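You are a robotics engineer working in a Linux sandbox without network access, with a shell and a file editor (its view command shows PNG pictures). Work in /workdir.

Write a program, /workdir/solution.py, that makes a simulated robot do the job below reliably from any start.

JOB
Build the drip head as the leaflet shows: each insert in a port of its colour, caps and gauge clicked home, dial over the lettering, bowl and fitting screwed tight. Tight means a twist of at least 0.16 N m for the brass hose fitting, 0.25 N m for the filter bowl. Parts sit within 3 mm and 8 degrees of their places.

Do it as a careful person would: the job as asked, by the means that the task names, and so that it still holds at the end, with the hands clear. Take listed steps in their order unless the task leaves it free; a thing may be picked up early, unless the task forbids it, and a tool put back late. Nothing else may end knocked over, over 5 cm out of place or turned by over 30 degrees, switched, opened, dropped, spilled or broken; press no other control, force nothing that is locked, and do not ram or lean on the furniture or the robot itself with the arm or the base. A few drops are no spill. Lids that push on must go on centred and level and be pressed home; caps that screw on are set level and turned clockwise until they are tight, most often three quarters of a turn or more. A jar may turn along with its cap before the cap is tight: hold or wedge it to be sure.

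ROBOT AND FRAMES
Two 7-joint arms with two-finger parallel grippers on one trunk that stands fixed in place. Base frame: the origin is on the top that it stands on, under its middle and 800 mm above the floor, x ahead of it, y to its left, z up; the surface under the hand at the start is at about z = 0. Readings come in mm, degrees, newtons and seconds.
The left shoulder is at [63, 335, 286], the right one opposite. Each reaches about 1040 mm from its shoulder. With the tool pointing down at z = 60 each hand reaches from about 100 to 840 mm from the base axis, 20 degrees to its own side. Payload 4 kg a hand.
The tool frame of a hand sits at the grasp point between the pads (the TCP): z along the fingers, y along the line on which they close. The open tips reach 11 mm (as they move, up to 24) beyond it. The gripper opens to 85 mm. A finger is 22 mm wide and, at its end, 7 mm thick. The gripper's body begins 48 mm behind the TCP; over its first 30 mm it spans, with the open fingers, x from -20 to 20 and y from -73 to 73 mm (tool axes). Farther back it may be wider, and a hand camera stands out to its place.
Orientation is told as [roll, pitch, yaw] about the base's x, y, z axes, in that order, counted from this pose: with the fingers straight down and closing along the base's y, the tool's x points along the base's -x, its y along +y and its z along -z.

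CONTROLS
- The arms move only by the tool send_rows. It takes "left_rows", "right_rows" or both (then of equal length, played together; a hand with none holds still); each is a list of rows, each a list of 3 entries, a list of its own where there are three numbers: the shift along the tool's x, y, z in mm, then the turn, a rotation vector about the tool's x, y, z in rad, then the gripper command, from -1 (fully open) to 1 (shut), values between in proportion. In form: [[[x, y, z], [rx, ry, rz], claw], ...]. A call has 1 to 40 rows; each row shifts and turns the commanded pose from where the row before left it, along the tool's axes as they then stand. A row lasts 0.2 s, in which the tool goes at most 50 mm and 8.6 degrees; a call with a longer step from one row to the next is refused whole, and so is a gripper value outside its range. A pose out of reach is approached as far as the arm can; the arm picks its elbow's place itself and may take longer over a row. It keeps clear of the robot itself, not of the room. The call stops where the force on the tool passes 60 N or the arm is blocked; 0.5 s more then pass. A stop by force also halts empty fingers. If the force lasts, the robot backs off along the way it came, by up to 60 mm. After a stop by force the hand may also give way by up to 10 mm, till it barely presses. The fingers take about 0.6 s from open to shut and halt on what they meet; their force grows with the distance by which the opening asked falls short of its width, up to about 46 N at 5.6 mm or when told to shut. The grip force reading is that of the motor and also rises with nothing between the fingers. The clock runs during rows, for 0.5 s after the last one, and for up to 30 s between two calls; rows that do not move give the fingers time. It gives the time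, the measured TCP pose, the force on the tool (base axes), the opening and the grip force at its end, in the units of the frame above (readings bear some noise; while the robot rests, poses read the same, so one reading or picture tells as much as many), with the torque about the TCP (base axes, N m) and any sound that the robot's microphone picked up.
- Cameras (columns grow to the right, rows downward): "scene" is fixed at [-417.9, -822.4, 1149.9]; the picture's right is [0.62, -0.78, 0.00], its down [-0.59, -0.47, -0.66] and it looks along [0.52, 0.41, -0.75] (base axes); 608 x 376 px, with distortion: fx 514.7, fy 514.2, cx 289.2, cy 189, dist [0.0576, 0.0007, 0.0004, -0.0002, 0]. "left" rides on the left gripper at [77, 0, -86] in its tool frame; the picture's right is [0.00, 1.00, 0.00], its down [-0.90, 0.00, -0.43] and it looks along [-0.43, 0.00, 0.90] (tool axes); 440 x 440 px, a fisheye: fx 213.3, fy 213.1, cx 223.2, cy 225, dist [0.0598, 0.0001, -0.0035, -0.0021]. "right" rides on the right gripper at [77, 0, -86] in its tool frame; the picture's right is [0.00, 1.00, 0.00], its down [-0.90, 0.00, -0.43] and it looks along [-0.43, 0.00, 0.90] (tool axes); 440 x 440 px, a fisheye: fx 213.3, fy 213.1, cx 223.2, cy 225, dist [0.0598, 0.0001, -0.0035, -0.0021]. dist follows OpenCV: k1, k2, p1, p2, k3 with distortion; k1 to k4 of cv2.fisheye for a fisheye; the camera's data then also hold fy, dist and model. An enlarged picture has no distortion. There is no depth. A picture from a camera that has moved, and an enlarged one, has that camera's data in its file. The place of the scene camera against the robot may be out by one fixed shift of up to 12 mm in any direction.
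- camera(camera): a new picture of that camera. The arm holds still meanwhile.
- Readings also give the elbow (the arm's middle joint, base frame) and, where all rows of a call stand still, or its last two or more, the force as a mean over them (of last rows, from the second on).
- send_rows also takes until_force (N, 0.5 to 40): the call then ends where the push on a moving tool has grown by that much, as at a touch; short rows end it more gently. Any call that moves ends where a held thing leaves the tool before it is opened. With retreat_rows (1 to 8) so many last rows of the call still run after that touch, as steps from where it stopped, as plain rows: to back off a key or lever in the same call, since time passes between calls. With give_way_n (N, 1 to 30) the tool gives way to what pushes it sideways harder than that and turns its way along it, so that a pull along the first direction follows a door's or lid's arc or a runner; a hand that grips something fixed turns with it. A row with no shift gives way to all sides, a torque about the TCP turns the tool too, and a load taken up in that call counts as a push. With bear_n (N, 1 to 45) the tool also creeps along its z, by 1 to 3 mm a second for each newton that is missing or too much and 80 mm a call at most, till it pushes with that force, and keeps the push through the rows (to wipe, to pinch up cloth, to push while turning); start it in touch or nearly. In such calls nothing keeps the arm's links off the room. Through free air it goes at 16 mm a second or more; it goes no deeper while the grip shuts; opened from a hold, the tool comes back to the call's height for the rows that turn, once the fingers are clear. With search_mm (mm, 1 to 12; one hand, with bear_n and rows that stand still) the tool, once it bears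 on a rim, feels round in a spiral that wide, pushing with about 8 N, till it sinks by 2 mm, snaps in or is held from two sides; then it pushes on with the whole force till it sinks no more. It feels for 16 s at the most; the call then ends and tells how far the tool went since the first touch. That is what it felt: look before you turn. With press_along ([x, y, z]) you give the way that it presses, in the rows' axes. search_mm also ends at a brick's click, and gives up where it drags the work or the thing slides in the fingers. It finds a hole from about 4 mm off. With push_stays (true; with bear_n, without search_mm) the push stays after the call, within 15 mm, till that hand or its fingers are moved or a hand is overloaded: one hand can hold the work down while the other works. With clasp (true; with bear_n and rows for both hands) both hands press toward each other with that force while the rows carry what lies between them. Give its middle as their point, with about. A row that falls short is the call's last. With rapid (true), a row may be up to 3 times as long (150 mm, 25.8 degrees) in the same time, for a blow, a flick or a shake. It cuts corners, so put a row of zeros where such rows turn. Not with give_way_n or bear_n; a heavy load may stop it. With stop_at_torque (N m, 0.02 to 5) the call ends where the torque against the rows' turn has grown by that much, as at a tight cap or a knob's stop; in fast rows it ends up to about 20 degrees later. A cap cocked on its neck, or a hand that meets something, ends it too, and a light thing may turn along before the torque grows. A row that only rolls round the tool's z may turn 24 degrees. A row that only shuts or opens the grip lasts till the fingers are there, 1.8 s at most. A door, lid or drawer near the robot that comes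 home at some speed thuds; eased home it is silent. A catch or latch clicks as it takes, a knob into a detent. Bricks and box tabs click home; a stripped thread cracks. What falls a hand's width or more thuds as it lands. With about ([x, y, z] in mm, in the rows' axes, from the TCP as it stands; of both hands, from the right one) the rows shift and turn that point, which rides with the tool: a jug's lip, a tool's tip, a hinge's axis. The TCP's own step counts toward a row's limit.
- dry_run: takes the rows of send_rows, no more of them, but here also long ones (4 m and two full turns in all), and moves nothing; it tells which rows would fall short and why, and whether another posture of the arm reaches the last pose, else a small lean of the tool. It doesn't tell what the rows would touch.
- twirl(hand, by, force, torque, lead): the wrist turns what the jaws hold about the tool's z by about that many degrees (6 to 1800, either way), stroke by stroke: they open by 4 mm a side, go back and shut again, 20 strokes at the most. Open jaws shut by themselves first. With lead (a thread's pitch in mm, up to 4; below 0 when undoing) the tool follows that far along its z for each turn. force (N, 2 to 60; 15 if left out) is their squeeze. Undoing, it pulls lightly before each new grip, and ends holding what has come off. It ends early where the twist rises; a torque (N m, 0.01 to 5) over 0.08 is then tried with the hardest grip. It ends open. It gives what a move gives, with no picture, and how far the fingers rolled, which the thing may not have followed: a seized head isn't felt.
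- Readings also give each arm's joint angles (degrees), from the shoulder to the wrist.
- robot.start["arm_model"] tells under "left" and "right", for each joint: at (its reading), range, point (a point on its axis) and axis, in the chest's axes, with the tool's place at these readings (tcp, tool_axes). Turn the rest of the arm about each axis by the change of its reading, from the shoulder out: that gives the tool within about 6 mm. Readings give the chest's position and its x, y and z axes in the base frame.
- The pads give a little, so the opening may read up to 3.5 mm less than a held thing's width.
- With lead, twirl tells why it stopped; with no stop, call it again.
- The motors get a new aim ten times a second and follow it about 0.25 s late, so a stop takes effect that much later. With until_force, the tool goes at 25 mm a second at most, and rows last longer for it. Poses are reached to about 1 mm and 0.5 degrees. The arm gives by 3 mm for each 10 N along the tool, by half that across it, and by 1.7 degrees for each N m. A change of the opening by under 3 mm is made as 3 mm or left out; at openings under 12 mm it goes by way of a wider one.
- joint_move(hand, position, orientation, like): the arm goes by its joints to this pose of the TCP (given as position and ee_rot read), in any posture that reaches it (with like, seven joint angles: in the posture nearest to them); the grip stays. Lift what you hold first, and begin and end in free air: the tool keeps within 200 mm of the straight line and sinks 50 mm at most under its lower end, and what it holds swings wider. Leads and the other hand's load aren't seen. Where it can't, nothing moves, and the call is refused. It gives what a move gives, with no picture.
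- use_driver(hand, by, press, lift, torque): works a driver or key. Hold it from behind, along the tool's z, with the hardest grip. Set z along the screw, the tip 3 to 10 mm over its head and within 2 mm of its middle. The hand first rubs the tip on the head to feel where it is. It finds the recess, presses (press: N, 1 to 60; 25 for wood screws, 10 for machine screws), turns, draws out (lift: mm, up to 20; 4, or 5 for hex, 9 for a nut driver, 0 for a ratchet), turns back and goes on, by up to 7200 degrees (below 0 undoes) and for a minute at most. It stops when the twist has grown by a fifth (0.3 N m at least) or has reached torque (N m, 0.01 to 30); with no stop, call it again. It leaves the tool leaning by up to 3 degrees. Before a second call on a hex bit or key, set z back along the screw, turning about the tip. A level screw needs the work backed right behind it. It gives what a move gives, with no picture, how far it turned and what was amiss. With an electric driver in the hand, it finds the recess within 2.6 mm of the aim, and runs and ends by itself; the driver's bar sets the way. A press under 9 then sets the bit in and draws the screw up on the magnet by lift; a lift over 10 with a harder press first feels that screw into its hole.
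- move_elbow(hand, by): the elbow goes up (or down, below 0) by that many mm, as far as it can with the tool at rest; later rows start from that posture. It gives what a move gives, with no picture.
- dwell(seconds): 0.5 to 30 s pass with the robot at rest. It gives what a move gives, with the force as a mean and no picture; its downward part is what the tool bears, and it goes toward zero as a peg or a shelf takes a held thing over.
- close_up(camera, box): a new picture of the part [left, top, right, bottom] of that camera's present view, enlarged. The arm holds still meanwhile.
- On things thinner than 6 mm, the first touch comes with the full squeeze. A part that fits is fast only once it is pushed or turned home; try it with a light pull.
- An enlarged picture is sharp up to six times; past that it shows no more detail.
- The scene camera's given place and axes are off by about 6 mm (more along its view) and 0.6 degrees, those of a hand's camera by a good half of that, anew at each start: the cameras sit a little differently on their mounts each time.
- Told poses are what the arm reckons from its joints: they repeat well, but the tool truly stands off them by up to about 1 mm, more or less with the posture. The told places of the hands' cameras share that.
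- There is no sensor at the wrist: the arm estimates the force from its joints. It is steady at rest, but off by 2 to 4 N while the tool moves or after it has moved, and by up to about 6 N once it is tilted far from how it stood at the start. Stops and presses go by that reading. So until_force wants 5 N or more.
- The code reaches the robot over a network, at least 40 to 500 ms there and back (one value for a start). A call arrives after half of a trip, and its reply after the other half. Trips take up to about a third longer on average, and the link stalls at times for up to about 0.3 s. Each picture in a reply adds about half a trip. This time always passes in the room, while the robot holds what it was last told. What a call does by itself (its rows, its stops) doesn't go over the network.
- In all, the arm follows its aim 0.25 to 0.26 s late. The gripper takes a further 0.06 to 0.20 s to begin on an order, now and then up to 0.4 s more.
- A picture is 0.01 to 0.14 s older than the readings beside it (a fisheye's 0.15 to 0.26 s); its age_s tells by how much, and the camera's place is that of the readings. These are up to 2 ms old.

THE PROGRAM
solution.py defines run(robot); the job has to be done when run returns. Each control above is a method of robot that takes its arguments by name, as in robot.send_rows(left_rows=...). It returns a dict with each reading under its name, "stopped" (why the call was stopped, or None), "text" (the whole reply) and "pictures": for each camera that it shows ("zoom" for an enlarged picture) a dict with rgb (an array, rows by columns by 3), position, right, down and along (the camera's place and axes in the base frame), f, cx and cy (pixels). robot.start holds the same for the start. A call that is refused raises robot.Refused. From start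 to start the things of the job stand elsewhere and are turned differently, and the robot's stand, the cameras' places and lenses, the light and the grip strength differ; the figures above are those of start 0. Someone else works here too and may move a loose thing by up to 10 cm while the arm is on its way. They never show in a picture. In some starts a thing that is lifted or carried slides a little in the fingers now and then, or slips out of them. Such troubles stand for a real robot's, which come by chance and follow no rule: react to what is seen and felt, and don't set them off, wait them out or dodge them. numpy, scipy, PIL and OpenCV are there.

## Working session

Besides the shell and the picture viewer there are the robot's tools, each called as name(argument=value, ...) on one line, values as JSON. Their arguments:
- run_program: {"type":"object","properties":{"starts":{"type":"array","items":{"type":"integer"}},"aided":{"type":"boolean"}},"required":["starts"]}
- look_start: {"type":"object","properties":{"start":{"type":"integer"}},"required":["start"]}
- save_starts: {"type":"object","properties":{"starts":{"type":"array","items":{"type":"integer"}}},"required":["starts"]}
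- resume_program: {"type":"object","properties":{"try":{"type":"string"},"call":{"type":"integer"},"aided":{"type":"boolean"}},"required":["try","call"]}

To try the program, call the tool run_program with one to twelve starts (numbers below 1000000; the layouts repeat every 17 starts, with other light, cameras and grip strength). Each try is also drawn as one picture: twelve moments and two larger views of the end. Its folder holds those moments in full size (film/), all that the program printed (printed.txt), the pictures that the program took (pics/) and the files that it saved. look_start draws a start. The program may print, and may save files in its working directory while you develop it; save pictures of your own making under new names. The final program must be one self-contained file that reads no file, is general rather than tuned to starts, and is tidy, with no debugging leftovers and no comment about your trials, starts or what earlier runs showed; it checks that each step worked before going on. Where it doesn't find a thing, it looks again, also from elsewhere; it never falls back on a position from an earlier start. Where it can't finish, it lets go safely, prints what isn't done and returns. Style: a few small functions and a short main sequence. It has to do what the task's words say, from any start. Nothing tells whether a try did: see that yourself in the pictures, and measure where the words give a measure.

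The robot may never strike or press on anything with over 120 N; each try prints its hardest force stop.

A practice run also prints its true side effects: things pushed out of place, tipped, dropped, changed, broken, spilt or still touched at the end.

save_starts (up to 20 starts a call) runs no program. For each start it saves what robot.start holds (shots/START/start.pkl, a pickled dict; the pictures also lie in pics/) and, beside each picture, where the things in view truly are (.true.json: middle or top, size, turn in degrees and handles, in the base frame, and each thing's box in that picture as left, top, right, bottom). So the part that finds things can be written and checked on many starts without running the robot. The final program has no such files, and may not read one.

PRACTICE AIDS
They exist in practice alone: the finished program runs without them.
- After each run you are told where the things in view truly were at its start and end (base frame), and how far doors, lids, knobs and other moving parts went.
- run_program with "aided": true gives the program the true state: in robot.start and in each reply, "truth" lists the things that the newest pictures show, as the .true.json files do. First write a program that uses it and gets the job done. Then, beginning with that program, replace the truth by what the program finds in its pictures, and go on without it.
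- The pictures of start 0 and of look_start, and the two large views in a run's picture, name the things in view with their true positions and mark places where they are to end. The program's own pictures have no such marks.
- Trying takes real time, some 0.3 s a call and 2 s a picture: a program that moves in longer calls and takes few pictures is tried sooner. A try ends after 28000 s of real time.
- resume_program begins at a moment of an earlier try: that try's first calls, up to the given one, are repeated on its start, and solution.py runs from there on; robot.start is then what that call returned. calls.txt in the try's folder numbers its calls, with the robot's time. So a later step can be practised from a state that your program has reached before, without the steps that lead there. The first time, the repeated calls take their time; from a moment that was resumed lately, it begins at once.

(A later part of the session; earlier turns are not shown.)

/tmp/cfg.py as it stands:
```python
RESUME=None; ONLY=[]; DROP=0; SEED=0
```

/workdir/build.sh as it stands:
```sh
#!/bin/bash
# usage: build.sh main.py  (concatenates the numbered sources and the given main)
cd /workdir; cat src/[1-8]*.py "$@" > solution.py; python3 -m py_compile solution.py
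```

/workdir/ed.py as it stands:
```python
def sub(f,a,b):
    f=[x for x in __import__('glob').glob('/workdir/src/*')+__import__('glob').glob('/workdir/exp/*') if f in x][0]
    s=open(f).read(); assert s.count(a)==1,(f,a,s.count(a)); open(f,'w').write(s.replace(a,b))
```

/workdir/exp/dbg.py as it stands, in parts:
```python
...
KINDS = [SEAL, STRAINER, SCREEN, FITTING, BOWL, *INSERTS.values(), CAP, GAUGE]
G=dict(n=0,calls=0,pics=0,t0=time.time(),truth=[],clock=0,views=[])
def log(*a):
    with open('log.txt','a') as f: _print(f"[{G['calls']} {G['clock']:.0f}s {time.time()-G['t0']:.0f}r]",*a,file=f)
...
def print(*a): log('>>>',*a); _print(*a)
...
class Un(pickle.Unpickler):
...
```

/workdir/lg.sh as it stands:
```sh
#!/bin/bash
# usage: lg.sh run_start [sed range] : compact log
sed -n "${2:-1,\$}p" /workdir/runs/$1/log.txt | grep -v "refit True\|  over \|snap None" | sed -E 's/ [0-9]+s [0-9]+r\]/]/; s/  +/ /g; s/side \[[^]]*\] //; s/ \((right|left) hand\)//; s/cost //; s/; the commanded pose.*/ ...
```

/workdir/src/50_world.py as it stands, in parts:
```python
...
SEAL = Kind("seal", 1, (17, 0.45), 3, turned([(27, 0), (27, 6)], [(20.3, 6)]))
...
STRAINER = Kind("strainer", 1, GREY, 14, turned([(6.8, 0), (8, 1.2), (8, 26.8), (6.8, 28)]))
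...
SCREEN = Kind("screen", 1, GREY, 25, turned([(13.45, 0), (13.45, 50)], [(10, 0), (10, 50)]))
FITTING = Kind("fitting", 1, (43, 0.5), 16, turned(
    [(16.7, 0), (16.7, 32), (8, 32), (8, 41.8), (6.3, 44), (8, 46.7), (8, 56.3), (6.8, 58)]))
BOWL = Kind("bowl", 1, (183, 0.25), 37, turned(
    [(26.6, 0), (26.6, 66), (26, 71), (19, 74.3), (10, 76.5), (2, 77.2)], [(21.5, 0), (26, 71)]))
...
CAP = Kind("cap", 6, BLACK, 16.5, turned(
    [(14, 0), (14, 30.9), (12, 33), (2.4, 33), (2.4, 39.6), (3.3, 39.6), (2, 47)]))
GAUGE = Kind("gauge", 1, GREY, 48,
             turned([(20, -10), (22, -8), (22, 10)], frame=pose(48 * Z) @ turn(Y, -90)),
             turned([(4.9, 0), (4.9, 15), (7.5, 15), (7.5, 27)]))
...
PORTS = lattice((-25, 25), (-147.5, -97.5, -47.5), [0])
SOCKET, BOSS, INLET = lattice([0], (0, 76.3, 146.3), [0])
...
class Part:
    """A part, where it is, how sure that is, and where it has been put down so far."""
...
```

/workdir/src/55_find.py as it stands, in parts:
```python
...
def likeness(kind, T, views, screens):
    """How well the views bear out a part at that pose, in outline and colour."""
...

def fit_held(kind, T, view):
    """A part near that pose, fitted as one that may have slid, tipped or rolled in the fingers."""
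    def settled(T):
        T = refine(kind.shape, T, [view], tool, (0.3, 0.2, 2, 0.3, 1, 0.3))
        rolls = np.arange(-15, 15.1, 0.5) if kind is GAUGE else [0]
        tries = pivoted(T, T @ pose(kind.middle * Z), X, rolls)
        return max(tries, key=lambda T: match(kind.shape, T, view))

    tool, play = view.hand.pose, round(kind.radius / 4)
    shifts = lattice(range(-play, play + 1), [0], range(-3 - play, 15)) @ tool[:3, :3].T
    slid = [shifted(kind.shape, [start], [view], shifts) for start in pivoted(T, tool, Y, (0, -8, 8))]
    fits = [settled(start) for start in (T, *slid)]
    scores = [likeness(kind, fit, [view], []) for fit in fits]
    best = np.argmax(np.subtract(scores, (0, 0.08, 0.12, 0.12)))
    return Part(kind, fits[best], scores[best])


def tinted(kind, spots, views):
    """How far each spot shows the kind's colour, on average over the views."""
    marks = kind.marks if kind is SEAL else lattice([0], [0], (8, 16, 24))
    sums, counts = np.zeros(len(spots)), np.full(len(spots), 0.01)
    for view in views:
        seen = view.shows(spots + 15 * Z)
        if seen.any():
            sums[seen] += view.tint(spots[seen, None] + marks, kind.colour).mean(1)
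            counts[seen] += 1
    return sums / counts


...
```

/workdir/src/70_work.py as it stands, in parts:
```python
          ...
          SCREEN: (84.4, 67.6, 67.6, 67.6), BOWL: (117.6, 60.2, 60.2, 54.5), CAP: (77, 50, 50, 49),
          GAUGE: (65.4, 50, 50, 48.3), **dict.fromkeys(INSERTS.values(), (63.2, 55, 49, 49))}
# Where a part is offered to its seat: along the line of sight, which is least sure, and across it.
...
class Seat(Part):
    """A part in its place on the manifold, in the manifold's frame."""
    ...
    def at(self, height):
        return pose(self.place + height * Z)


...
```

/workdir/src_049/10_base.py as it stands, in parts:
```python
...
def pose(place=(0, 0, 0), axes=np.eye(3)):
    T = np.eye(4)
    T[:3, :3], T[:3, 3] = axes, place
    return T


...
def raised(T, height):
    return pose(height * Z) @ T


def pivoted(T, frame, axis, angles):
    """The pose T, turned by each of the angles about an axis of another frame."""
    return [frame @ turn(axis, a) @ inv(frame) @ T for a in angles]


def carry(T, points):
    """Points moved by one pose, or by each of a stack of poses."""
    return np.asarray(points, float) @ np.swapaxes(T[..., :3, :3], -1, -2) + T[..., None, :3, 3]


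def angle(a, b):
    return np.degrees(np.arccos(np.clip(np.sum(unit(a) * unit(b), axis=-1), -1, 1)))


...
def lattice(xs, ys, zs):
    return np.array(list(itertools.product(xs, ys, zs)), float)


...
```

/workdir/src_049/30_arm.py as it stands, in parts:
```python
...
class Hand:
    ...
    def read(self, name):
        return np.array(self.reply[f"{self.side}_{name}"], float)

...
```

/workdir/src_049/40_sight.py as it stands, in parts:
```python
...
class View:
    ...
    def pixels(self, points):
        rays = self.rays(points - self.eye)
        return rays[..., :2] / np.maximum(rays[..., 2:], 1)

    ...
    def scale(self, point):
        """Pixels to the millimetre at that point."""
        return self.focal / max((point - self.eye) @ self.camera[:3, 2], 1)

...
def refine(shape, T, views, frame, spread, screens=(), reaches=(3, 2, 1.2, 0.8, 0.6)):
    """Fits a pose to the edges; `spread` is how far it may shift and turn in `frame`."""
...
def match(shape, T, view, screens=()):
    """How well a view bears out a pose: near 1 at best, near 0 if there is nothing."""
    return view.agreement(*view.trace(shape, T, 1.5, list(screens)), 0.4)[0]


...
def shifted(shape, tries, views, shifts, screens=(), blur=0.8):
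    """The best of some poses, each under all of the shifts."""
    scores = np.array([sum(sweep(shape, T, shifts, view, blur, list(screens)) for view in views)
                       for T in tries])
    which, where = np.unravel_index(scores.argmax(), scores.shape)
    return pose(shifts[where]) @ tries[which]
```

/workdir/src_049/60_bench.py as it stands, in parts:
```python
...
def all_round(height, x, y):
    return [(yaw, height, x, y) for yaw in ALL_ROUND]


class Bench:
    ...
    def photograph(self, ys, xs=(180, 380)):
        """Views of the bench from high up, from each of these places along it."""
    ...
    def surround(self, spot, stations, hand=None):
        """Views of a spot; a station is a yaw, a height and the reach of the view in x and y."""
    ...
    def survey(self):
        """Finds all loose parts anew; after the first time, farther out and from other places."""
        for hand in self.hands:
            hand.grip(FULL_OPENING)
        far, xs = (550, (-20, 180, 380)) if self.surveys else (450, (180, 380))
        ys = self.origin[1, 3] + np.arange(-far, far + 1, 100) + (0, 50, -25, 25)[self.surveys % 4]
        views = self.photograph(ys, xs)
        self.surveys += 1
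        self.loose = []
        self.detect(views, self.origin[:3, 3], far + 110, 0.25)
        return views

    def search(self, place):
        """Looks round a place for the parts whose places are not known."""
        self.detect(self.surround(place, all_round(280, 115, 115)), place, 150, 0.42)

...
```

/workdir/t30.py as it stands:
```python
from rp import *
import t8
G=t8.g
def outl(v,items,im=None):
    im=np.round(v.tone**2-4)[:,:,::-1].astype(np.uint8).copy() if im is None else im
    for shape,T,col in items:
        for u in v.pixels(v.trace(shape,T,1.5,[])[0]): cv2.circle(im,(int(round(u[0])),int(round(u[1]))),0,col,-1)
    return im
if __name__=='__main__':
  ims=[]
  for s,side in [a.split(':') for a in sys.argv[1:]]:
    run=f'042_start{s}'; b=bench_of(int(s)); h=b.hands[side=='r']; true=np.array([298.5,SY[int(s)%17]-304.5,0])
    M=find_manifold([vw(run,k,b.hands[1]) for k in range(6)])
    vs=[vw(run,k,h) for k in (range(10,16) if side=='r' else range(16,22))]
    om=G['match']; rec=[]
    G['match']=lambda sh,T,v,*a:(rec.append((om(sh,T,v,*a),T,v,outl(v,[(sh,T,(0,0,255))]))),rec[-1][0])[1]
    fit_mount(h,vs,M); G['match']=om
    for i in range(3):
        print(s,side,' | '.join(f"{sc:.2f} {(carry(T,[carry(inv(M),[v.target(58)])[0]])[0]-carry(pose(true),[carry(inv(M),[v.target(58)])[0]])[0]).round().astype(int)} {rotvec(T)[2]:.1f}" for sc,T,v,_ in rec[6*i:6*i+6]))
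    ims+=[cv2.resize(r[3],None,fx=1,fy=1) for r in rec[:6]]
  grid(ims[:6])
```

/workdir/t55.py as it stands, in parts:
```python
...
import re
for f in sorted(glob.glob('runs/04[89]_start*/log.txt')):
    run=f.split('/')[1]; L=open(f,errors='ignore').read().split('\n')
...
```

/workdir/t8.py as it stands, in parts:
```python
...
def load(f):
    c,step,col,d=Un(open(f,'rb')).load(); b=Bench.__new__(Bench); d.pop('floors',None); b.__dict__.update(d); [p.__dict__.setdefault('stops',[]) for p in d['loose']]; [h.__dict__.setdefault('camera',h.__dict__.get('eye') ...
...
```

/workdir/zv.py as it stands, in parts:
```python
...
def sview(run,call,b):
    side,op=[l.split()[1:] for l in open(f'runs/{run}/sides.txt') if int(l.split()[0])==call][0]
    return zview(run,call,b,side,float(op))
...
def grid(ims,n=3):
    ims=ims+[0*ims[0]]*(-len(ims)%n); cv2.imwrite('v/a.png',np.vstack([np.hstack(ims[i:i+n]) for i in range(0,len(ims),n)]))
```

```bash
cd /workdir && python3 - <<'E'
from ed import sub
sub('70_','GAUGE: (65.4, 50, 50, 48.3),','GAUGE: (65.4, 51.5, 51.5, 49),')
sub('55_','''    slid = [shifted(kind.shape, [start], [view], shifts) for start in pivoted(T, tool, Y, (0, -8, 8))]
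''','''    slid = [shifted(kind.shape, [T], [view], shifts) for T in pivoted(T, tool, Y, (0, -8, 8))]
''')
sub('60_','''        """Finds all loose parts anew; after the first time, farther out and from other places."""''','''        """Finds all loose parts anew; the second time farther out, and then also from close by."""''')
sub('60_','''        views = self.photograph(ys, xs)
        self.surveys += 1
''','''        views = self.photograph(ys, xs)
        if self.surveys > 1:
            for place in carry(self.origin, lattice((-140, 40), range(-400, 401, 160), [0])):
                views += self.surround(place, all_round(280, 115, 115))
        self.surveys += 1
''')
E
./lg.sh 049_start55 "1,\$" 140 | grep -av "MOVED\|elbow\|outlet" | awk '/^\[6[0-9][0-9]\]/||/^\[7[0-9][0-9]\]/' | head -60
```

```text
[600] feel False went 16.9/17 F [0.6 0.1 0. ]
[603] seated True 1 [73.] err [-0.5 -1.2 -0. ] tilt 0 #61
[603] DONE 6 green insert
[607] red insert [192.3 -562. 14. ] seat right 2.7 (#0, dry 1) t20dy30 > t20dy-104 w14 r7
[608] inspect True n1 0.79 moved 0.4 err [-0.9 -0.3 -0. ] tilt 0 #62
[612] feel False went 45.0/45 F [-0.3 -0.8 1.1]
[613] grip 28>8 read 14.0 force 24.0
[620] held 0.74 slid [-0.5 0.7 0.4] rot [-0.5 -0.8 0.1] op 14.0 err [-0.3 -0.4 -0.4] tilt 1 #63
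[624] feel False went 17.0/17 F [1.3 0.2 -0.3]
[627] seated True 1 [73.] err [1. 0. -0.] tilt 0 #65
[627] DONE 7 red insert
[630] blue insert [199.8 -462.9 27. ] seat right 3.3 (#0, dry 0) t20uy15 > t20uy105 w14 r7
[631] inspect True n1 0.81 moved 1.7 err [0.9 -1.2 -0. ] tilt 0 #66
[635] feel False went 45.8/45 F [0.4 -0.7 -0.4]
[636] grip 28>8 read 14.0 force 21.3
[640] held 0.78 slid [-1.3 -0.3 2.8] rot [0.2 -7.5 0. ] op 14.0 err [-0. 0.8 -3.6] tilt 0 #67
[642] feel True went 7.2/17 F [1.4 -0.4 -0.8]
[644] held 0.74 slid [0.3 -0.1 -0.3] rot [0.1 0.4 0. ] op 14.0 err [0.4 0.9 -3.5] tilt 12 #69
[646] feel True went 8.9/17 F [1.1 0. -1. ]
[648] held 0.73 slid [0.4 0. -1.2] rot [-0. 0.7 -0. ] op 14.0 err [0.3 1.7 -2.6] tilt 14 #71
[652] feel True went 8.8/17 F [0.5 0.4 -0.1]
[654] held 0.78 slid [0.5 0. -0.6] rot [-0. 1. 0.] op 14.0 err [-0.3 2. -2.8] tilt 16 #73
[658] feel True went 7.8/17 F [0.6 -0.4 0.4]
[660] held 0.74 slid [0.5 0.2 -0.3] rot [-0.1 1. -0. ] op 14.0 err [0.2 1.9 -2.4] tilt 16 #75
[664] feel True went 6.0/17 F [0.1 -0.8 0.2]
[666] held 0.73 slid [0.5 -0.1 -0.6] rot [0.1 1. 0. ] op 14.0 err [0.2 0.8 -1.1] tilt 15 #77
[670] feel True went 12.8/17 F [0.6 0. 0.1]
[672] held 0.79 slid [0.1 -0. 0.4] rot [0. 0.2 0. ] op 14.0 err [-0.1 0.9 -2.4] tilt 13 #79
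[674] feel True went 6.8/17 F [-0.2 0. 0.6]
[676] held 0.68 slid [0.1 0.3 -0.8] rot [-0.2 0.4 -0. ] op 14.0 err [-0.4 1. -0.9] tilt 13 #81
[679] feel True went 6.1/17 F [-0.2 -0.7 0.3]
[681] held 0.75 slid [0.2 -0.3 0.3] rot [0.2 0.5 0. ] op 14.0 err [-0.4 1.6 -1.7] tilt 13 #83
[685] feel True went 4.6/17 F [0.7 -0.3 0.6]
[687] held 0.69 slid [0.2 -0.2 -0.2] rot [0.1 0.5 0. ] op 13.6 err [-0.2 1.1 -1.2] tilt 13 #85
[691] feel True went 11.7/17 F [0. -0.1 0.2]
[693] held 0.69 slid [0.4 0. -0.5] rot [-0. 0.8 -0. ] op 13.6 err [0.7 1.2 -1. ] tilt 13 #87
[697] feel True went 5.3/17 F [0.6 -0.9 1.5]
[699] held 0.63 slid [0.1 0.2 0.3] rot [-0.1 0.2 -0. ] op 13.6 err [0.4 0.9 -1.1] tilt 12 #89
[701] feel True went 11.8/17 F [1. 0.6 1. ]
[703] held 0.66 slid [0.3 -0.3 -0.6] rot [0.2 0.6 0. ] op 13.6 err [-0.2 0.8 -0.4] tilt 11 #91
[705] feel True went 5.1/17 F [1.1 -0.4 0.6]
[707] held 0.58 slid [-0.1 0.3 0. ] rot [-0.2 -0.1 -0. ] op 13.6 err [0.8 0.6 -1.3] tilt 10 #93
[711] feel True went 6.1/17 F [0.3 -0.6 0.8]
[712] >>> Trying again: the blue insert does not go into its seat.
[719] feel True went 33.6/85 F [-0.1 -0.5 0.3]
[752] seated True 4 [55.] err [75.9 259.8 36. ] tilt 0 #97
[763] press leftt0y-30 80.3:1 77.1:1 73.8:1 71.5:0 [0.5 0.1 0.5] err [76. 259.4 36. ] tilt 0
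[769] blue insert [349.1 -575.5 14. ] seat right 4.1 (#0, dry 0) t30dy120 > t30dy180 w14 r7
[782] inspect False n3 0.79 moved 0.2 err [-0.7 -0.5 -0.2] tilt 0 #99 #100
[785] blue insert [349.3 -575.5 13.8] seat right 4.2 (#0, dry 0) t30dy120 > t30dy180 w14 r7
[786] inspect True n4 0.77 moved 0.2 err [-0.7 -0.5 -0.4] tilt 0 #101
[790] feel False went 45.6/45 F [0.1 -1.1 0.5]
[791] grip 28>8 read 14.0 force 21.5
[796] held 0.74 slid [-0.4 0.2 0.8] rot [-0.1 -0.6 0. ] op 14.0 err [-0.2 -0.8 -0.6] tilt 0 #102
[799] feel False went 17.2/17 F [0.2 0. -0.9]
```

```bash
cd /workdir && cat > t56.py <<'E'
from t30 import *
import re
ORDER=[(SEAL,BOSS),(STRAINER,INLET),(FITTING,INLET),(SCREEN,BOSS),(BOWL,BOSS)]+[(None,p) for p in PORTS]+[(CAP,p) for p in PORTS]
def oldfit(kind,T,view):
    tool, play = view.hand.pose, round(kind.radius / 4)
    shifts = lattice(range(-play, play + 1), [0], range(-3 - play, 15)) @ tool[:3, :3].T
    slid = shifted(kind.shape, pivoted(T, tool, Y, (0, -8, 8)), [view], shifts)
    fits = [refine(kind.shape, start, [view], tool, (0.3, 0.2, 2, 0.3, 1, 0.3)) for start in (T, slid)]
    scores = [likeness(kind, fit, [view], []) for fit in fits]; best = int(scores[1] > scores[0] + 0.08)
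    return Part(kind, fits[best], scores[best])
n=0; bad=[0,0]
for f in sorted(glob.glob('runs/04[89]_start*/log.txt')):
    run=f.split('/')[1]; L=open(f,errors='ignore').read().split('\n'); arm=False; step=0
    for l in L:
        m=re.search(r'DONE (\d+)',l)
        if m: step=int(m[1])
        m=re.search(r'\] ([a-z ]+) \[.*\] (seat|lay|stand)',l)
        if m: arm=m[2]=='seat'; name=m[1].strip(); desc=l.split(')')[-1]
        elif arm and ' held ' in l and 'slid' in l and 0<step<17:
            arm=False; call=int(l[1:].split()[0]); kind=[k for k in KINDS if k.name==name][0]
            m=re.search(r'tilt (\d+)',l)
            if not m: continue
            tilt=int(m[1]); tilt=min(tilt,180-tilt)
            b=t8.load(f'runs/{run}/state{step:02d}.pkl'); v=sview(run,call,b); seat=Seat(kind,ORDER[step][1])
            T=raised(b.manifold@seat.at(seat.release),seat.clear-seat.release+8+min(1.7*kind.radius,28))
            T=pose(-v.hand.pose[:3,1]*carry(inv(v.hand.pose)@T,[kind.middle*Z])[0,1])@T
            a,c=oldfit(kind,T,v),fit_held(kind,T,v); ta,tc=angle(a.pose[:3,2],Z),angle(c.pose[:3,2],Z); n+=1
            bad[0]+=abs(ta-tilt)>4; bad[1]+=abs(tc-tilt)>4
            if abs(ta-tilt)>4 or abs(tc-tilt)>4: print(run,call,name,desc[:22],'true',tilt,f'old {ta:.1f} {a.score:.2f} new {tc:.1f} {c.score:.2f}',re.sub(r' +',' ',l[l.index('held'):l.index(' op')]),flush=True)
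print(n,bad)
E
timeout 570 python3 t56.py
```

```text
048_start51 512 red insert  t30uy30 > t30uy90 w14 true 0 old 7.9 0.74 new 7.9 0.74 held 0.73 slid [-5.6 0.1 3.5] rot [-0. -7.9 -0. ]
048_start51 562 green insert  t30uy-135 > t30uy105  true 1 old 0.2 0.51 new 8.0 0.75 held 0.49 slid [0.2 0.2 2.4] rot [-0.1 0.3 -0. ]
048_start52 516 green insert  t30uy-105 > t30uy105  true 1 old 7.7 0.50 new 7.7 0.50 held 0.46 slid [ 5.1 -0.1 -2.4] rot [ 0. 7.1 -0. ]
048_start53 357 screen  t10uy150 > t10uy90 w2 true 0 old 7.4 0.67 new 0.3 0.63 held 0.65 slid [-0.1 -0.5 -1.7] rot [ 0. 0. -0.]
048_start53 796 cap  t51uy4 > t40dy104 w28 true 0 old 7.7 0.62 new 0.3 0.53 held 0.60 slid [0. 0.3 0.1] rot [-0.3 -0.1 0.1]
048_start57 635 red insert  t33uy-123 > t30dy180  true 28 old 0.7 0.75 new 0.7 0.75 held 0.76 slid [-0.5 0.5 -0.4] rot [-0.4 -0.7 -0. ]
049_start55 640 blue insert  t20uy15 > t20uy105 w1 true 0 old 0.5 0.60 new 7.3 0.74 held 0.78 slid [-1.3 -0.3 2.8] rot [ 0.2 -7.5 0. ]
049_start59 1008 cap  t50uy90 > t40dy-105 w true 0 old 7.2 0.48 new 0.3 0.55 held 0.53 slid [-0.3 0.3 -2.2] rot [-0.1 -0. -0.1]
049_start63 713 cap  t52uy-146 > t40dy-135 true 0 old 6.9 0.57 new 0.5 0.57 held 0.59 slid [ 0.3 -0.7 1.6] rot [0.4 0.3 0.2]
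049_start65 868 cap  t52uy8 > t40dy-60 w28 true 0 old 6.8 0.56 new 6.8 0.56 held 0.57 slid [-0.3 -0.4 -1. ] rot [ 0.2 -0.1 0.2]
049_start66 634 cap  t50uy-120 > t40dy60 w true 1 old 8.2 0.48 new 0.9 0.65 held 0.63 slid [-0.3 0.6 0.8] rot [-0.2 -0.2 -0.1]
304 [np.int64(9), np.int64(6)]
```

```bash
cd /workdir && cat > t57.py <<'E'
from t30 import *
ims=[];raw=[];fit=[]
for run,call,name,step in (('048_start51',512,'red insert',6),('048_start51',562,'green insert',6),('048_start52',516,'green insert',5),('049_start55',640,'blue insert',7),('049_start65',868,'cap',12)):
    L=[l for l in open(f'runs/{run}/log.txt',errors='ignore') if 'DONE' in l and int(l[1:].split()[0])<call]; step=len(L)
    kind=[k for k in KINDS if k.name==name][0]; b=t8.load(f'runs/{run}/state{step:02d}.pkl'); v=sview(run,call,b); seat=Seat(kind,PORTS[(step-5)%6])
    T=raised(b.manifold@seat.at(seat.release),seat.clear-seat.release+8+min(1.7*kind.radius,28))
    T=pose(-v.hand.pose[:3,1]*carry(inv(v.hand.pose)@T,[kind.middle*Z])[0,1])@T
    A=refine(kind.shape,T,[v],v.hand.pose,(0.3,0.2,2,0.3,1,0.3)); B=fit_held(kind,T,v).pose
    print(run,angle(v.eye-Part(kind,T).centre,Z),likeness(kind,A,[v],[]),likeness(kind,B,[v],[]))
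    u=v.pixels(Part(kind,T).centre).astype(int); r=int((kind.radius+8)*v.scale(T[:3,3]))
    for out,items in ((raw,[]),(ims,[(kind.shape,A,(0,255,255))]),(fit,[(kind.shape,B,(0,255,255))])):
        out.append(cv2.resize(cv2.copyMakeBorder(outl(v,items),200,200,200,200,0)[u[1]+200-r:u[1]+200+r,u[0]+200-r:u[0]+200+r],(300,300),interpolation=cv2.INTER_CUBIC))
grid(raw+ims+fit,5)
E
python3 t57.py
```

```text
048_start51 6.157065443850526 0.5933145751425619 0.736241112045917
048_start51 6.065723634513174 0.5089893827788187 0.750966422698077
048_start52 7.476354675666833 0.3212214123241635 0.5005175867303693
049_start55 15.955370549753324 0.6048270123617121 0.7386546796842489
049_start65 78.41500575318832 0.2825709376975501 0.5640508623497004
```

View /workdir/v/a.png

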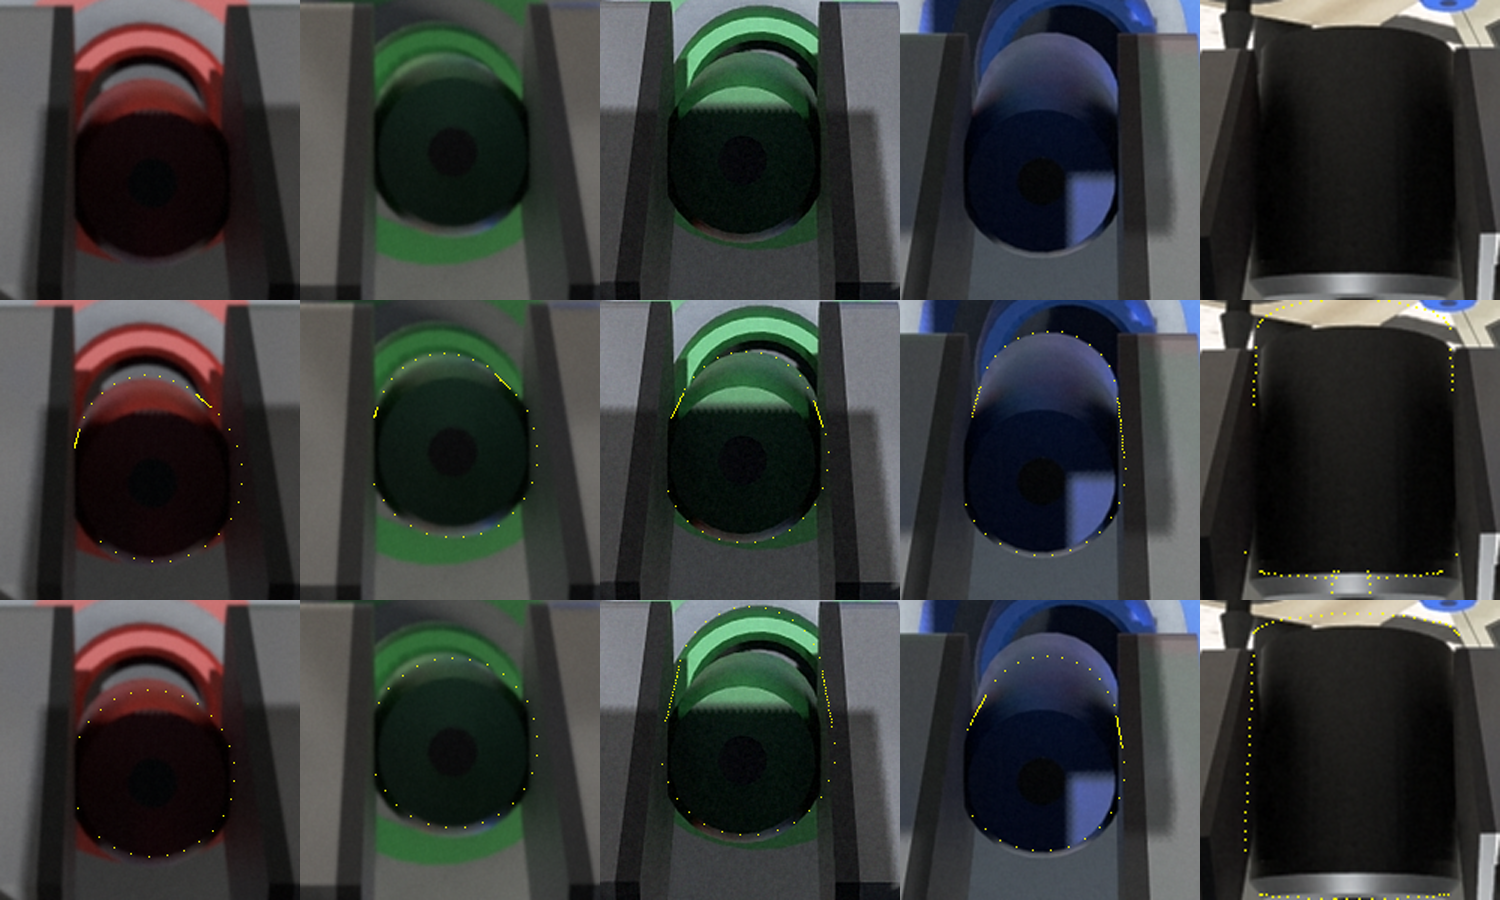

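```bash
cd /workdir && python3 - <<'E'
import re
s=open('src/55_find.py').read()
a=s.index('def fit_held'); z=s.index('def tinted')
s=s[:a]+'''def fit_held(kind, T, view):
    """A held part near that pose. It may have slid; the gauge may also have tipped or rolled."""
    def settled(start, handicap):
        fit = refine(kind.shape, start, [view], tool, (0.3, 0.2, 2, 0.3, 1, 0.3))
        tries = pivoted(fit, fit @ pose(kind.middle * Z), X, rolls)
        fit = max(tries, key=lambda rolled: match(kind.shape, rolled, view))
        seen = Part(kind, fit, likeness(kind, fit, [view], []))
        return seen.score - handicap, seen

    tool, play = view.hand.pose, round(kind.radius / 4)
    tips, rolls = ((0, -8, 8), np.arange(-15, 15.1, 0.5)) if kind is GAUGE else ([0], [0])
    shifts = lattice(range(-play, play + 1), [0], range(-3 - play, 15)) @ tool[:3, :3].T
    fits = [settled(shifted(kind.shape, pivoted(T, tool, Y, [tip]), [view], shifts),
                    0.08 + abs(tip) / 200) for tip in tips]
    return max(settled(T, 0), *fits, key=lambda fit: fit[0])[1]


'''+s[z:]
open('src/55_find.py','w').write(s)
E
timeout 570 python3 t56.py; python3 t54.py | tail -1; for s in 55 59 60 64 71; do ./lg.sh 049_start$s "1,\$" 140 | grep -av "MOVED\|elbow\|outlet" | grep -a -B4 "Trying again: the \(cap is not\|fingers did not close on the [rc]\|seal is not\)" | head -24; echo; done
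```

```text
048_start51 512 red insert  t30uy30 > t30uy90 w14 true 0 old 7.9 0.74 new 1.0 0.59 held 0.73 slid [-5.6 0.1 3.5] rot [-0. -7.9 -0. ]
048_start52 516 green insert  t30uy-105 > t30uy105  true 1 old 7.7 0.50 new 0.3 0.32 held 0.46 slid [ 5.1 -0.1 -2.4] rot [ 0. 7.1 -0. ]
048_start53 357 screen  t10uy150 > t10uy90 w2 true 0 old 7.4 0.67 new 0.3 0.63 held 0.65 slid [-0.1 -0.5 -1.7] rot [ 0. 0. -0.]
048_start53 796 cap  t51uy4 > t40dy104 w28 true 0 old 7.7 0.62 new 0.3 0.53 held 0.60 slid [0. 0.3 0.1] rot [-0.3 -0.1 0.1]
048_start57 635 red insert  t33uy-123 > t30dy180  true 28 old 0.7 0.75 new 0.7 0.75 held 0.76 slid [-0.5 0.5 -0.4] rot [-0.4 -0.7 -0. ]
049_start59 1008 cap  t50uy90 > t40dy-105 w true 0 old 7.2 0.48 new 0.3 0.55 held 0.53 slid [-0.3 0.3 -2.2] rot [-0.1 -0. -0.1]
049_start63 713 cap  t52uy-146 > t40dy-135 true 0 old 6.9 0.57 new 0.5 0.57 held 0.59 slid [ 0.3 -0.7 1.6] rot [0.4 0.3 0.2]
049_start65 868 cap  t52uy8 > t40dy-60 w28 true 0 old 6.8 0.56 new 0.5 0.46 held 0.57 slid [-0.3 -0.4 -1. ] rot [ 0.2 -0.1 0.2]
049_start66 634 cap  t50uy-120 > t40dy60 w true 1 old 8.2 0.48 new 0.9 0.65 held 0.63 slid [-0.3 0.6 0.8] rot [-0.2 -0.2 -0.1]
304 [np.int64(9), np.int64(1)]
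rms [2.5 0.8 2.  0.6 1.8 0.7] mean [-1.   0.2 -0.9 -0.1 -0.7 -0.1]
[964] seated False 4 [7. 8.] err [69.3 -1. 46.5] tilt 90 #127
[980] found cap [204.6 -299.7 27. ] _ 0.67 err [-0.6 0.4 0. ] tilt 90
[986] cap [358.6 -536.4 14. ] lay right 14.9 (#0, dry 0) t10dy-84 > t10dy180 w47.0 r7
[987] inspect ? n1 0.03 moved 10.9 err [16.3 65.7 0. ] tilt 90 #132
[987] >>> Trying again: the cap is not where it was seen.

[127] inspect True n1 0.86 moved 0.8 err [-0.4 -0.8 -0.1] tilt 0 #3
[130] feel False went 45.0/45 F [0.4 -0.9 0.3]
[131] grip 64>20 read 26.1 force 28.2
[141] seated False 1 [29.] z46.2 a25 err [-7.9 1. -16.1] tilt 14 #5
[141] >>> Trying again: the seal is not to be seen in its seat.
--
[565] DONE 10 green insert
[568] red insert [377. -650.1 14. ] seat right 2.9 (#0, dry 0) t20dy-75 > t20dy-165 w14 r7
[569] inspect True n1 0.54 moved 0.1 err [-0.1 -0. -0. ] tilt 0 #64
[572] feel True went 39.7/45 F [-0.8 -1.2 1.9]
[574] >>> Trying again: the fingers did not close on the red insert.
--
[642] seated True 1 [74.] err [-0.4 -0.5 -0. ] tilt 0 #74
[642] DONE 11 red insert
[645] cap [364.6 -605.7 27. ] lay right 11.6 (#0, dry 0) t9uy38 > t10uy-165 w28 r7
[646] inspect ? n1 0.23 moved 21.0 err [-8.1 13.7 13.1] tilt 90 #75
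[646] >>> Trying again: the cap is not where it was seen.

[984] inspect False n1 0.75 moved 4.4 err [-2. -1.5 -0.9] tilt 87 #119
[988] cap [164.2 -235.9 14. ] seat left 8.1 (#0, dry 0) t51uy-21 > t40dy-105 w28 r7
[989] inspect True n2 0.78 moved 0.4 err [-1.9 -1.5 -0.8] tilt 87 #120
[991] feel True went 29.9/45 F [-0.6 0.8 -1.7]
[993] >>> Trying again: the fingers did not close on the cap.


[516] seated True 1 [77.] err [-0.3 0.3 -0. ] tilt 0 #59
[516] DONE 11 red insert
[520] cap [184.2 -566.5 14. ] lay right 12.4 (#0, dry 0) t18dy-28 > t18dy59 w28 r7
[527] inspect ? n3 0.05 moved 20.0 err [48.1 -66.8 0. ] tilt 90 #60 #61
[527] >>> Trying again: the cap is not where it was seen.
```

```bash
cd /workdir && sed -n 8,20p exp/dbg.py | cut -c1-260; sed -n 140,182p exp/dbg.py | cut -c1-260
```

```text
G=dict(n=0,calls=0,pics=0,t0=time.time(),truth=[],clock=0,views=[])
def log(*a):
    with open('log.txt','a') as f: _print(f"[{G['calls']} {G['clock']:.0f}s {time.time()-G['t0']:.0f}r]",*a,file=f)
import builtins
_print=builtins.print
def print(*a): log('>>>',*a); _print(*a)
class Pk(pickle.Pickler):
    def persistent_id(s,o): return ('k',o.name) if isinstance(o,Kind) else ('r',0) if isinstance(o,Spy) else ('c',o.__name__) if isinstance(o,type) and o.__name__ in ('Bench','Hand','Part','Seat') else None
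class Un(pickle.Unpickler):
    def persistent_load(s,p): return [k for k in KINDS if k.name==p[1]][0] if p[0]=='k' else G['robot'] if p[0]=='r' else globals()[p[1]]
def save(b): Pk(open(f"state{G.get('step',0):02d}.pkl",'wb')).dump((G['calls'],G.get('step',0),G['colours'],b.__dict__))
def terr(kind,T):
    c=carry(T,[kind.height/2*Z])[0]
@wrap(None,'fit')
def _(o,b,kind,place,*a,**k):
    if G.get('step',0)==0 and not RESUME: save(b); log('SAVED 0')
    G['step']=G.get('step',0)+1
    if G['step'] in ONLY or not ONLY and G['step']>G.get('skip',0):
        o(b,kind,place,*a,**k); save(b); log('DONE',G['step'],kind.name)
@wrap(None,'run')
def _(o,robot):
    G['robot']=Spy(robot)
    if RESUME:
        G['calls'],G['skip'],G['colours'],d=Un(open(RESUME,'rb')).load(); d.setdefault('sprayer',[]); [h.__dict__.setdefault('camera',h.__dict__.get('eye')) for h in d['hands']]; survey=Bench.survey; [p.__dict__.setdefault('stops',[]) for p in d['loose']]
        Bench.__init__=lambda b,r: b.__dict__.update(d)
        Bench.find_manifold=Bench.find_sprayer=Bench.calibrate=Bench.lay_out=lambda *a: None
        Bench.survey=lambda b: survey(b) if G.get('step') else None
    try: o(G['robot'])
    finally: log('end')
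DROP=globals().get('DROP',0)
if DROP:
    @wrap(Hand,'move')
    def _(o,h,*path,step=40.0):
        rng=G.setdefault('rng',np.random.default_rng(int(abs(h.robot.start['right_position'][1])*10+abs(h.robot.start['left_position'][0])*10)+SEED))
        if len(h.load) and not G.get('back') and len(path)>1 and rng.random()<DROP*(0.3 if len(path)==2 else 0.7):
            rows=h.rows(path,step)[:38]; rows=rows[:rng.integers(1,len(rows)+1)]; c=rows[0][2]
            rows[-1][2]=max(c-0.4,-1); h.robot.send_rows(**{h.side+'_rows':rows+[[[0,0,0],[0,0,0],max(c-0.4,-1)]]})
            h.note(h.robot.send_rows(**{h.side+'_rows':[[[0,0,0],[0,0,0],c]]})); h.aim=h.pose
            log('  DROP at',h.pose[:3,3]); raise Trouble('test drop')
        return o(h,*path,step=step)
    @wrap(None,'put_back')
    def _(o,b):
        G['back']=True
        try: return o(b)
        finally: G['back']=False
    @wrap(None,'fit')
    def _(o,b,*a,**k):
        try: o(b,*a,**k)
        except Trouble as t: print('FAILED',t); put_back(b); lift_off(b.hands[1]); b.part=b.move=None
@wrap(Bench,'search')
def _(o,b,place):
    o(b,place); ms=[k for k in KINDS if b.missing(k)]
    for k in ms:
        log('  STILL MISSING',k.name,'near',place,[(t['centre'],t.get('tilt')) for t in G['truth'] if NAMES.get(t['name'])==k.name and not any(np.linalg.norm(carry(T,[k.height/2*Z])[0]-t['centre'])<15 for T in [p.pose for p in b.loose if p.kind is k]+[b.manifo
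        if G.get('colours'): Pk(open(f"miss{G['calls']:04d}.pkl",'wb')).dump((G['calls'],G.get('step',0),G['colours'],b.__dict__))
@wrap(Hand,'look')
```

```bash
cd /workdir && cat > /tmp/extra.py <<'E'
_fit=fit
def fit(b,kind,*a,**k):
    if G.get('step',0)==0:
        b.surveys=2; b.loose=[p for p in b.loose if p.kind is not STRAINER]
    return _fit(b,kind,*a,**k)
E
echo "RESUME='/workdir/runs/049_start64/state01.pkl'; ONLY=[2,18]; DROP=0; SEED=0" > /tmp/cfg.py; ./build.sh /tmp/cfg.py exp/dbg.py /tmp/extra.py; python3 - <<'E'
import t8
print(t8.Un(open('runs/049_start64/state01.pkl','rb')).load()[:2])
E
```

```text
(271, 1)
```

resume_program(try="049_start64", call=271, aided=true)

```text
start 64: the program ran to its end; ended at 1191 s after 306 calls; force stops 0; side effects: none; picture: runs/050_start64/film.png
truly, at the start (base frame, mm): red flow insert middle [337.0, -387.0, 27.0], turned 60.0 degrees; green flow insert middle [158.0, -466.0, 14.0], turned 94.0 degrees; blue flow insert middle [328.0, -516.0, 14.0], turned -33.0 degrees; blue flow insert middle [380.0, -376.0, 27.0], turned -35.0 degrees; red flow insert middle [332.0, -557.0, 14.0], turned -169.0 degrees; green flow insert middle [192.0, -531.0, 14.0], turned 178.0 degrees; inlet strainer middle [176.0, 36.0, 14.0], turned 85.0 degrees; orange seal middle [298.0, 145.0, 24.0], turned -90.0 degrees; filter screen middle [300.0, 52.0, 38.0], turned -100.0 degrees; barbed cap middle [205.0, -413.0, 27.0], turned -23.0 degrees; barbed cap middle [111.0, -465.0, 14.0], turned -80.0 degrees; barbed cap middle [390.0, -332.0, 27.0], turned -35.0 degrees; barbed cap middle [267.0, -469.0, 27.0], turned 93.0 degrees; barbed cap middle [248.0, -375.0, 27.0], turned 80.0 degrees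; barbed cap middle [377.0, -546.0, 14.0], turned 0.0 degrees; brass hose fitting middle [128.0, 259.0, 17.0], turned -67.0 degrees
truly, at the end (base frame, mm): red flow insert middle [337.0, -387.0, 27.0], turned 60.0 degrees; green flow insert middle [158.0, -466.0, 14.0], turned 94.0 degrees; blue flow insert middle [328.0, -516.0, 14.0], turned -33.0 degrees; blue flow insert middle [380.0, -376.0, 27.0], turned -35.0 degrees; red flow insert middle [332.0, -557.0, 14.0], turned -169.0 degrees; green flow insert middle [192.0, -531.0, 14.0], turned 178.0 degrees; inlet strainer middle [298.0, -13.0, 63.0], turned 24.0 degrees; orange seal middle [298.0, -83.0, 52.0], turned 76.0 degrees; filter screen middle [300.0, 52.0, 38.0], turned -100.0 degrees; barbed cap middle [207.0, -411.0, 27.0], turned 39.0 degrees; barbed cap middle [111.0, -465.0, 14.0], turned -80.0 degrees; barbed cap middle [392.0, -331.0, 27.0], turned 23.0 degrees; barbed cap middle [266.0, -467.0, 27.0], turned 126.0 degrees; barbed cap middle [250.0, -374.0, 27.0], turned 28.0 degrees; barbed cap middle [377.0, -546.0, 14.0], turned 0.0 degrees; brass hose fitting middle [128.0, 259.0, 17.0], turned -67.0 degrees
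```

```bash
cd /workdir && ./lg.sh 050_start64 "1,\$" 140 | grep -av "elbow\|outlet" | head -60
```

```text
[414] unwind right None
[489] found bowl [373.8 150.4 49.5] | 0.87 
[489] found blue insert [380. -375.4 27. ] | 0.83 err [0. 0.6 -0. ] tilt 0
[489] found red insert [332.1 -557. 14. ] | 0.82 err [0.1 -0. -0. ] tilt 0
[489] found red insert [337.1 -386.8 27. ] | 0.79 err [0.1 0.2 -0. ] tilt 0
[489] found green insert [158.1 -466.3 13.9] | 0.78 err [0.1 -0.3 -0.1] tilt 0
[489] found green insert [192.2 -531.2 13.9] | 0.73 err [0.2 -0.2 -0.1] tilt 0
[489] found blue insert [327.7 -515.6 14. ] | 0.71 err [-0.3 0.4 -0. ] tilt 0
[489] found fitting [117.4 254.3 16.6] _ 0.62 err [1.4 0.3 -0.5] tilt 90
[489] found screen [300.1 52.3 37.8] | 0.78 err [0.1 0.3 -0.2] tilt 0
[489] found gauge [124.1 70.5 9.9] _ 0.73 
[489] found cap [369.9 -545.6 13.9] _ 0.67 err [-0.1 0.4 -0.1] tilt 90
[489] found cap [110.3 -458.3 13.8] _ 0.65 err [0.5 -0.2 -0.2] tilt 90
[489] found cap [259.9 -470.7 26.7] _ 0.65 err [-0.4 0.4 -0.3] tilt 90
[489] found cap [389.5 -324.3 26.9] _ 0.63 err [0.3 0.2 -0. ] tilt 90
[489] found cap [203. -405.4 26.7] _ 0.63 err [0.4 0.2 -0.3] tilt 90
[489] found cap [253.7 -380.5 26.5] _ 0.58 err [0.3 -0.3 -0.5] tilt 90
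[489] found strainer [176.3 36.4 14. ] | 0.57 err [0.3 0.4 -0. ] tilt 0
[492] strainer [176.3 36.4 14. ] seat left 1.7 (#0, dry 0) t0y150 > t0y90 w16 r7
[493] inspect True n1 0.73 moved 0.4 err [0.6 0.2 -0. ] tilt 0 #1
[497] feel False went 46.0/45 F [-1.6 -0.2 0.3]
[498] grip 30>10 read 16.0 force 22.6
[502] held 0.70 slid [-0.7 -0.5 -0.7] rot [0.3 -1.3 -0. ] op 16.0 err [0.8 -0.1 0.6] tilt 1 #2
[506] feel False went 17.7/18 F [-1.2 -1.6 -0.4]
[509] seated True 1 [84.] err [0.9 -0. -0. ] tilt 0 #4
[509] DONE 2 strainer
[516] gauge [124.1 70.5 9.9] seat right 5.2 (#0, dry 0) t60uy-49 > t33dy-178 w44 r7
[517] inspect True n1 0.76 moved 2.1 #5
[519] feel False went 44.4/45 F [-1.4 -2.3 1.2]
[520] grip 58>38 read 43.5 force 21.9
[525] held 0.72 slid [-0.8 0. 1.1] rot [2. -1.5 -1.2] op 43.2 #6
[529] feel True went 7.5/23 F [0. -1.7 0.1]
[531] held 0.75 slid [-0.7 0.1 1.4] rot [0.1 -0.9 -0.1] op 43.2 #8
[535] feel True went 4.8/23 F [0.3 -3.6 -0.2]
[537] held 0.75 slid [-0.4 -0. -0.2] rot [0.5 -0.3 -0.3] op 43.2 #10
[539] feel True went 17.8/23 F [-0.2 -2.2 2.6]
[542] seated True 1 [68.] #12
[569] press leftt1y-15 121.1:1 120.9:8 120.5:14 119.8:21 [-2.5 3. 21.2] 
[569] DONE 18 gauge
[575] FINAL gauge None
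[577] end
```

```bash
cd /workdir && ./build.sh && wc solution.py && awk 'length>100' solution.py | head; grep -n "truth\|open(" solution.py; cp solution.py solution_051.py
```

```text
 1920 11915 91724 solution.py
```

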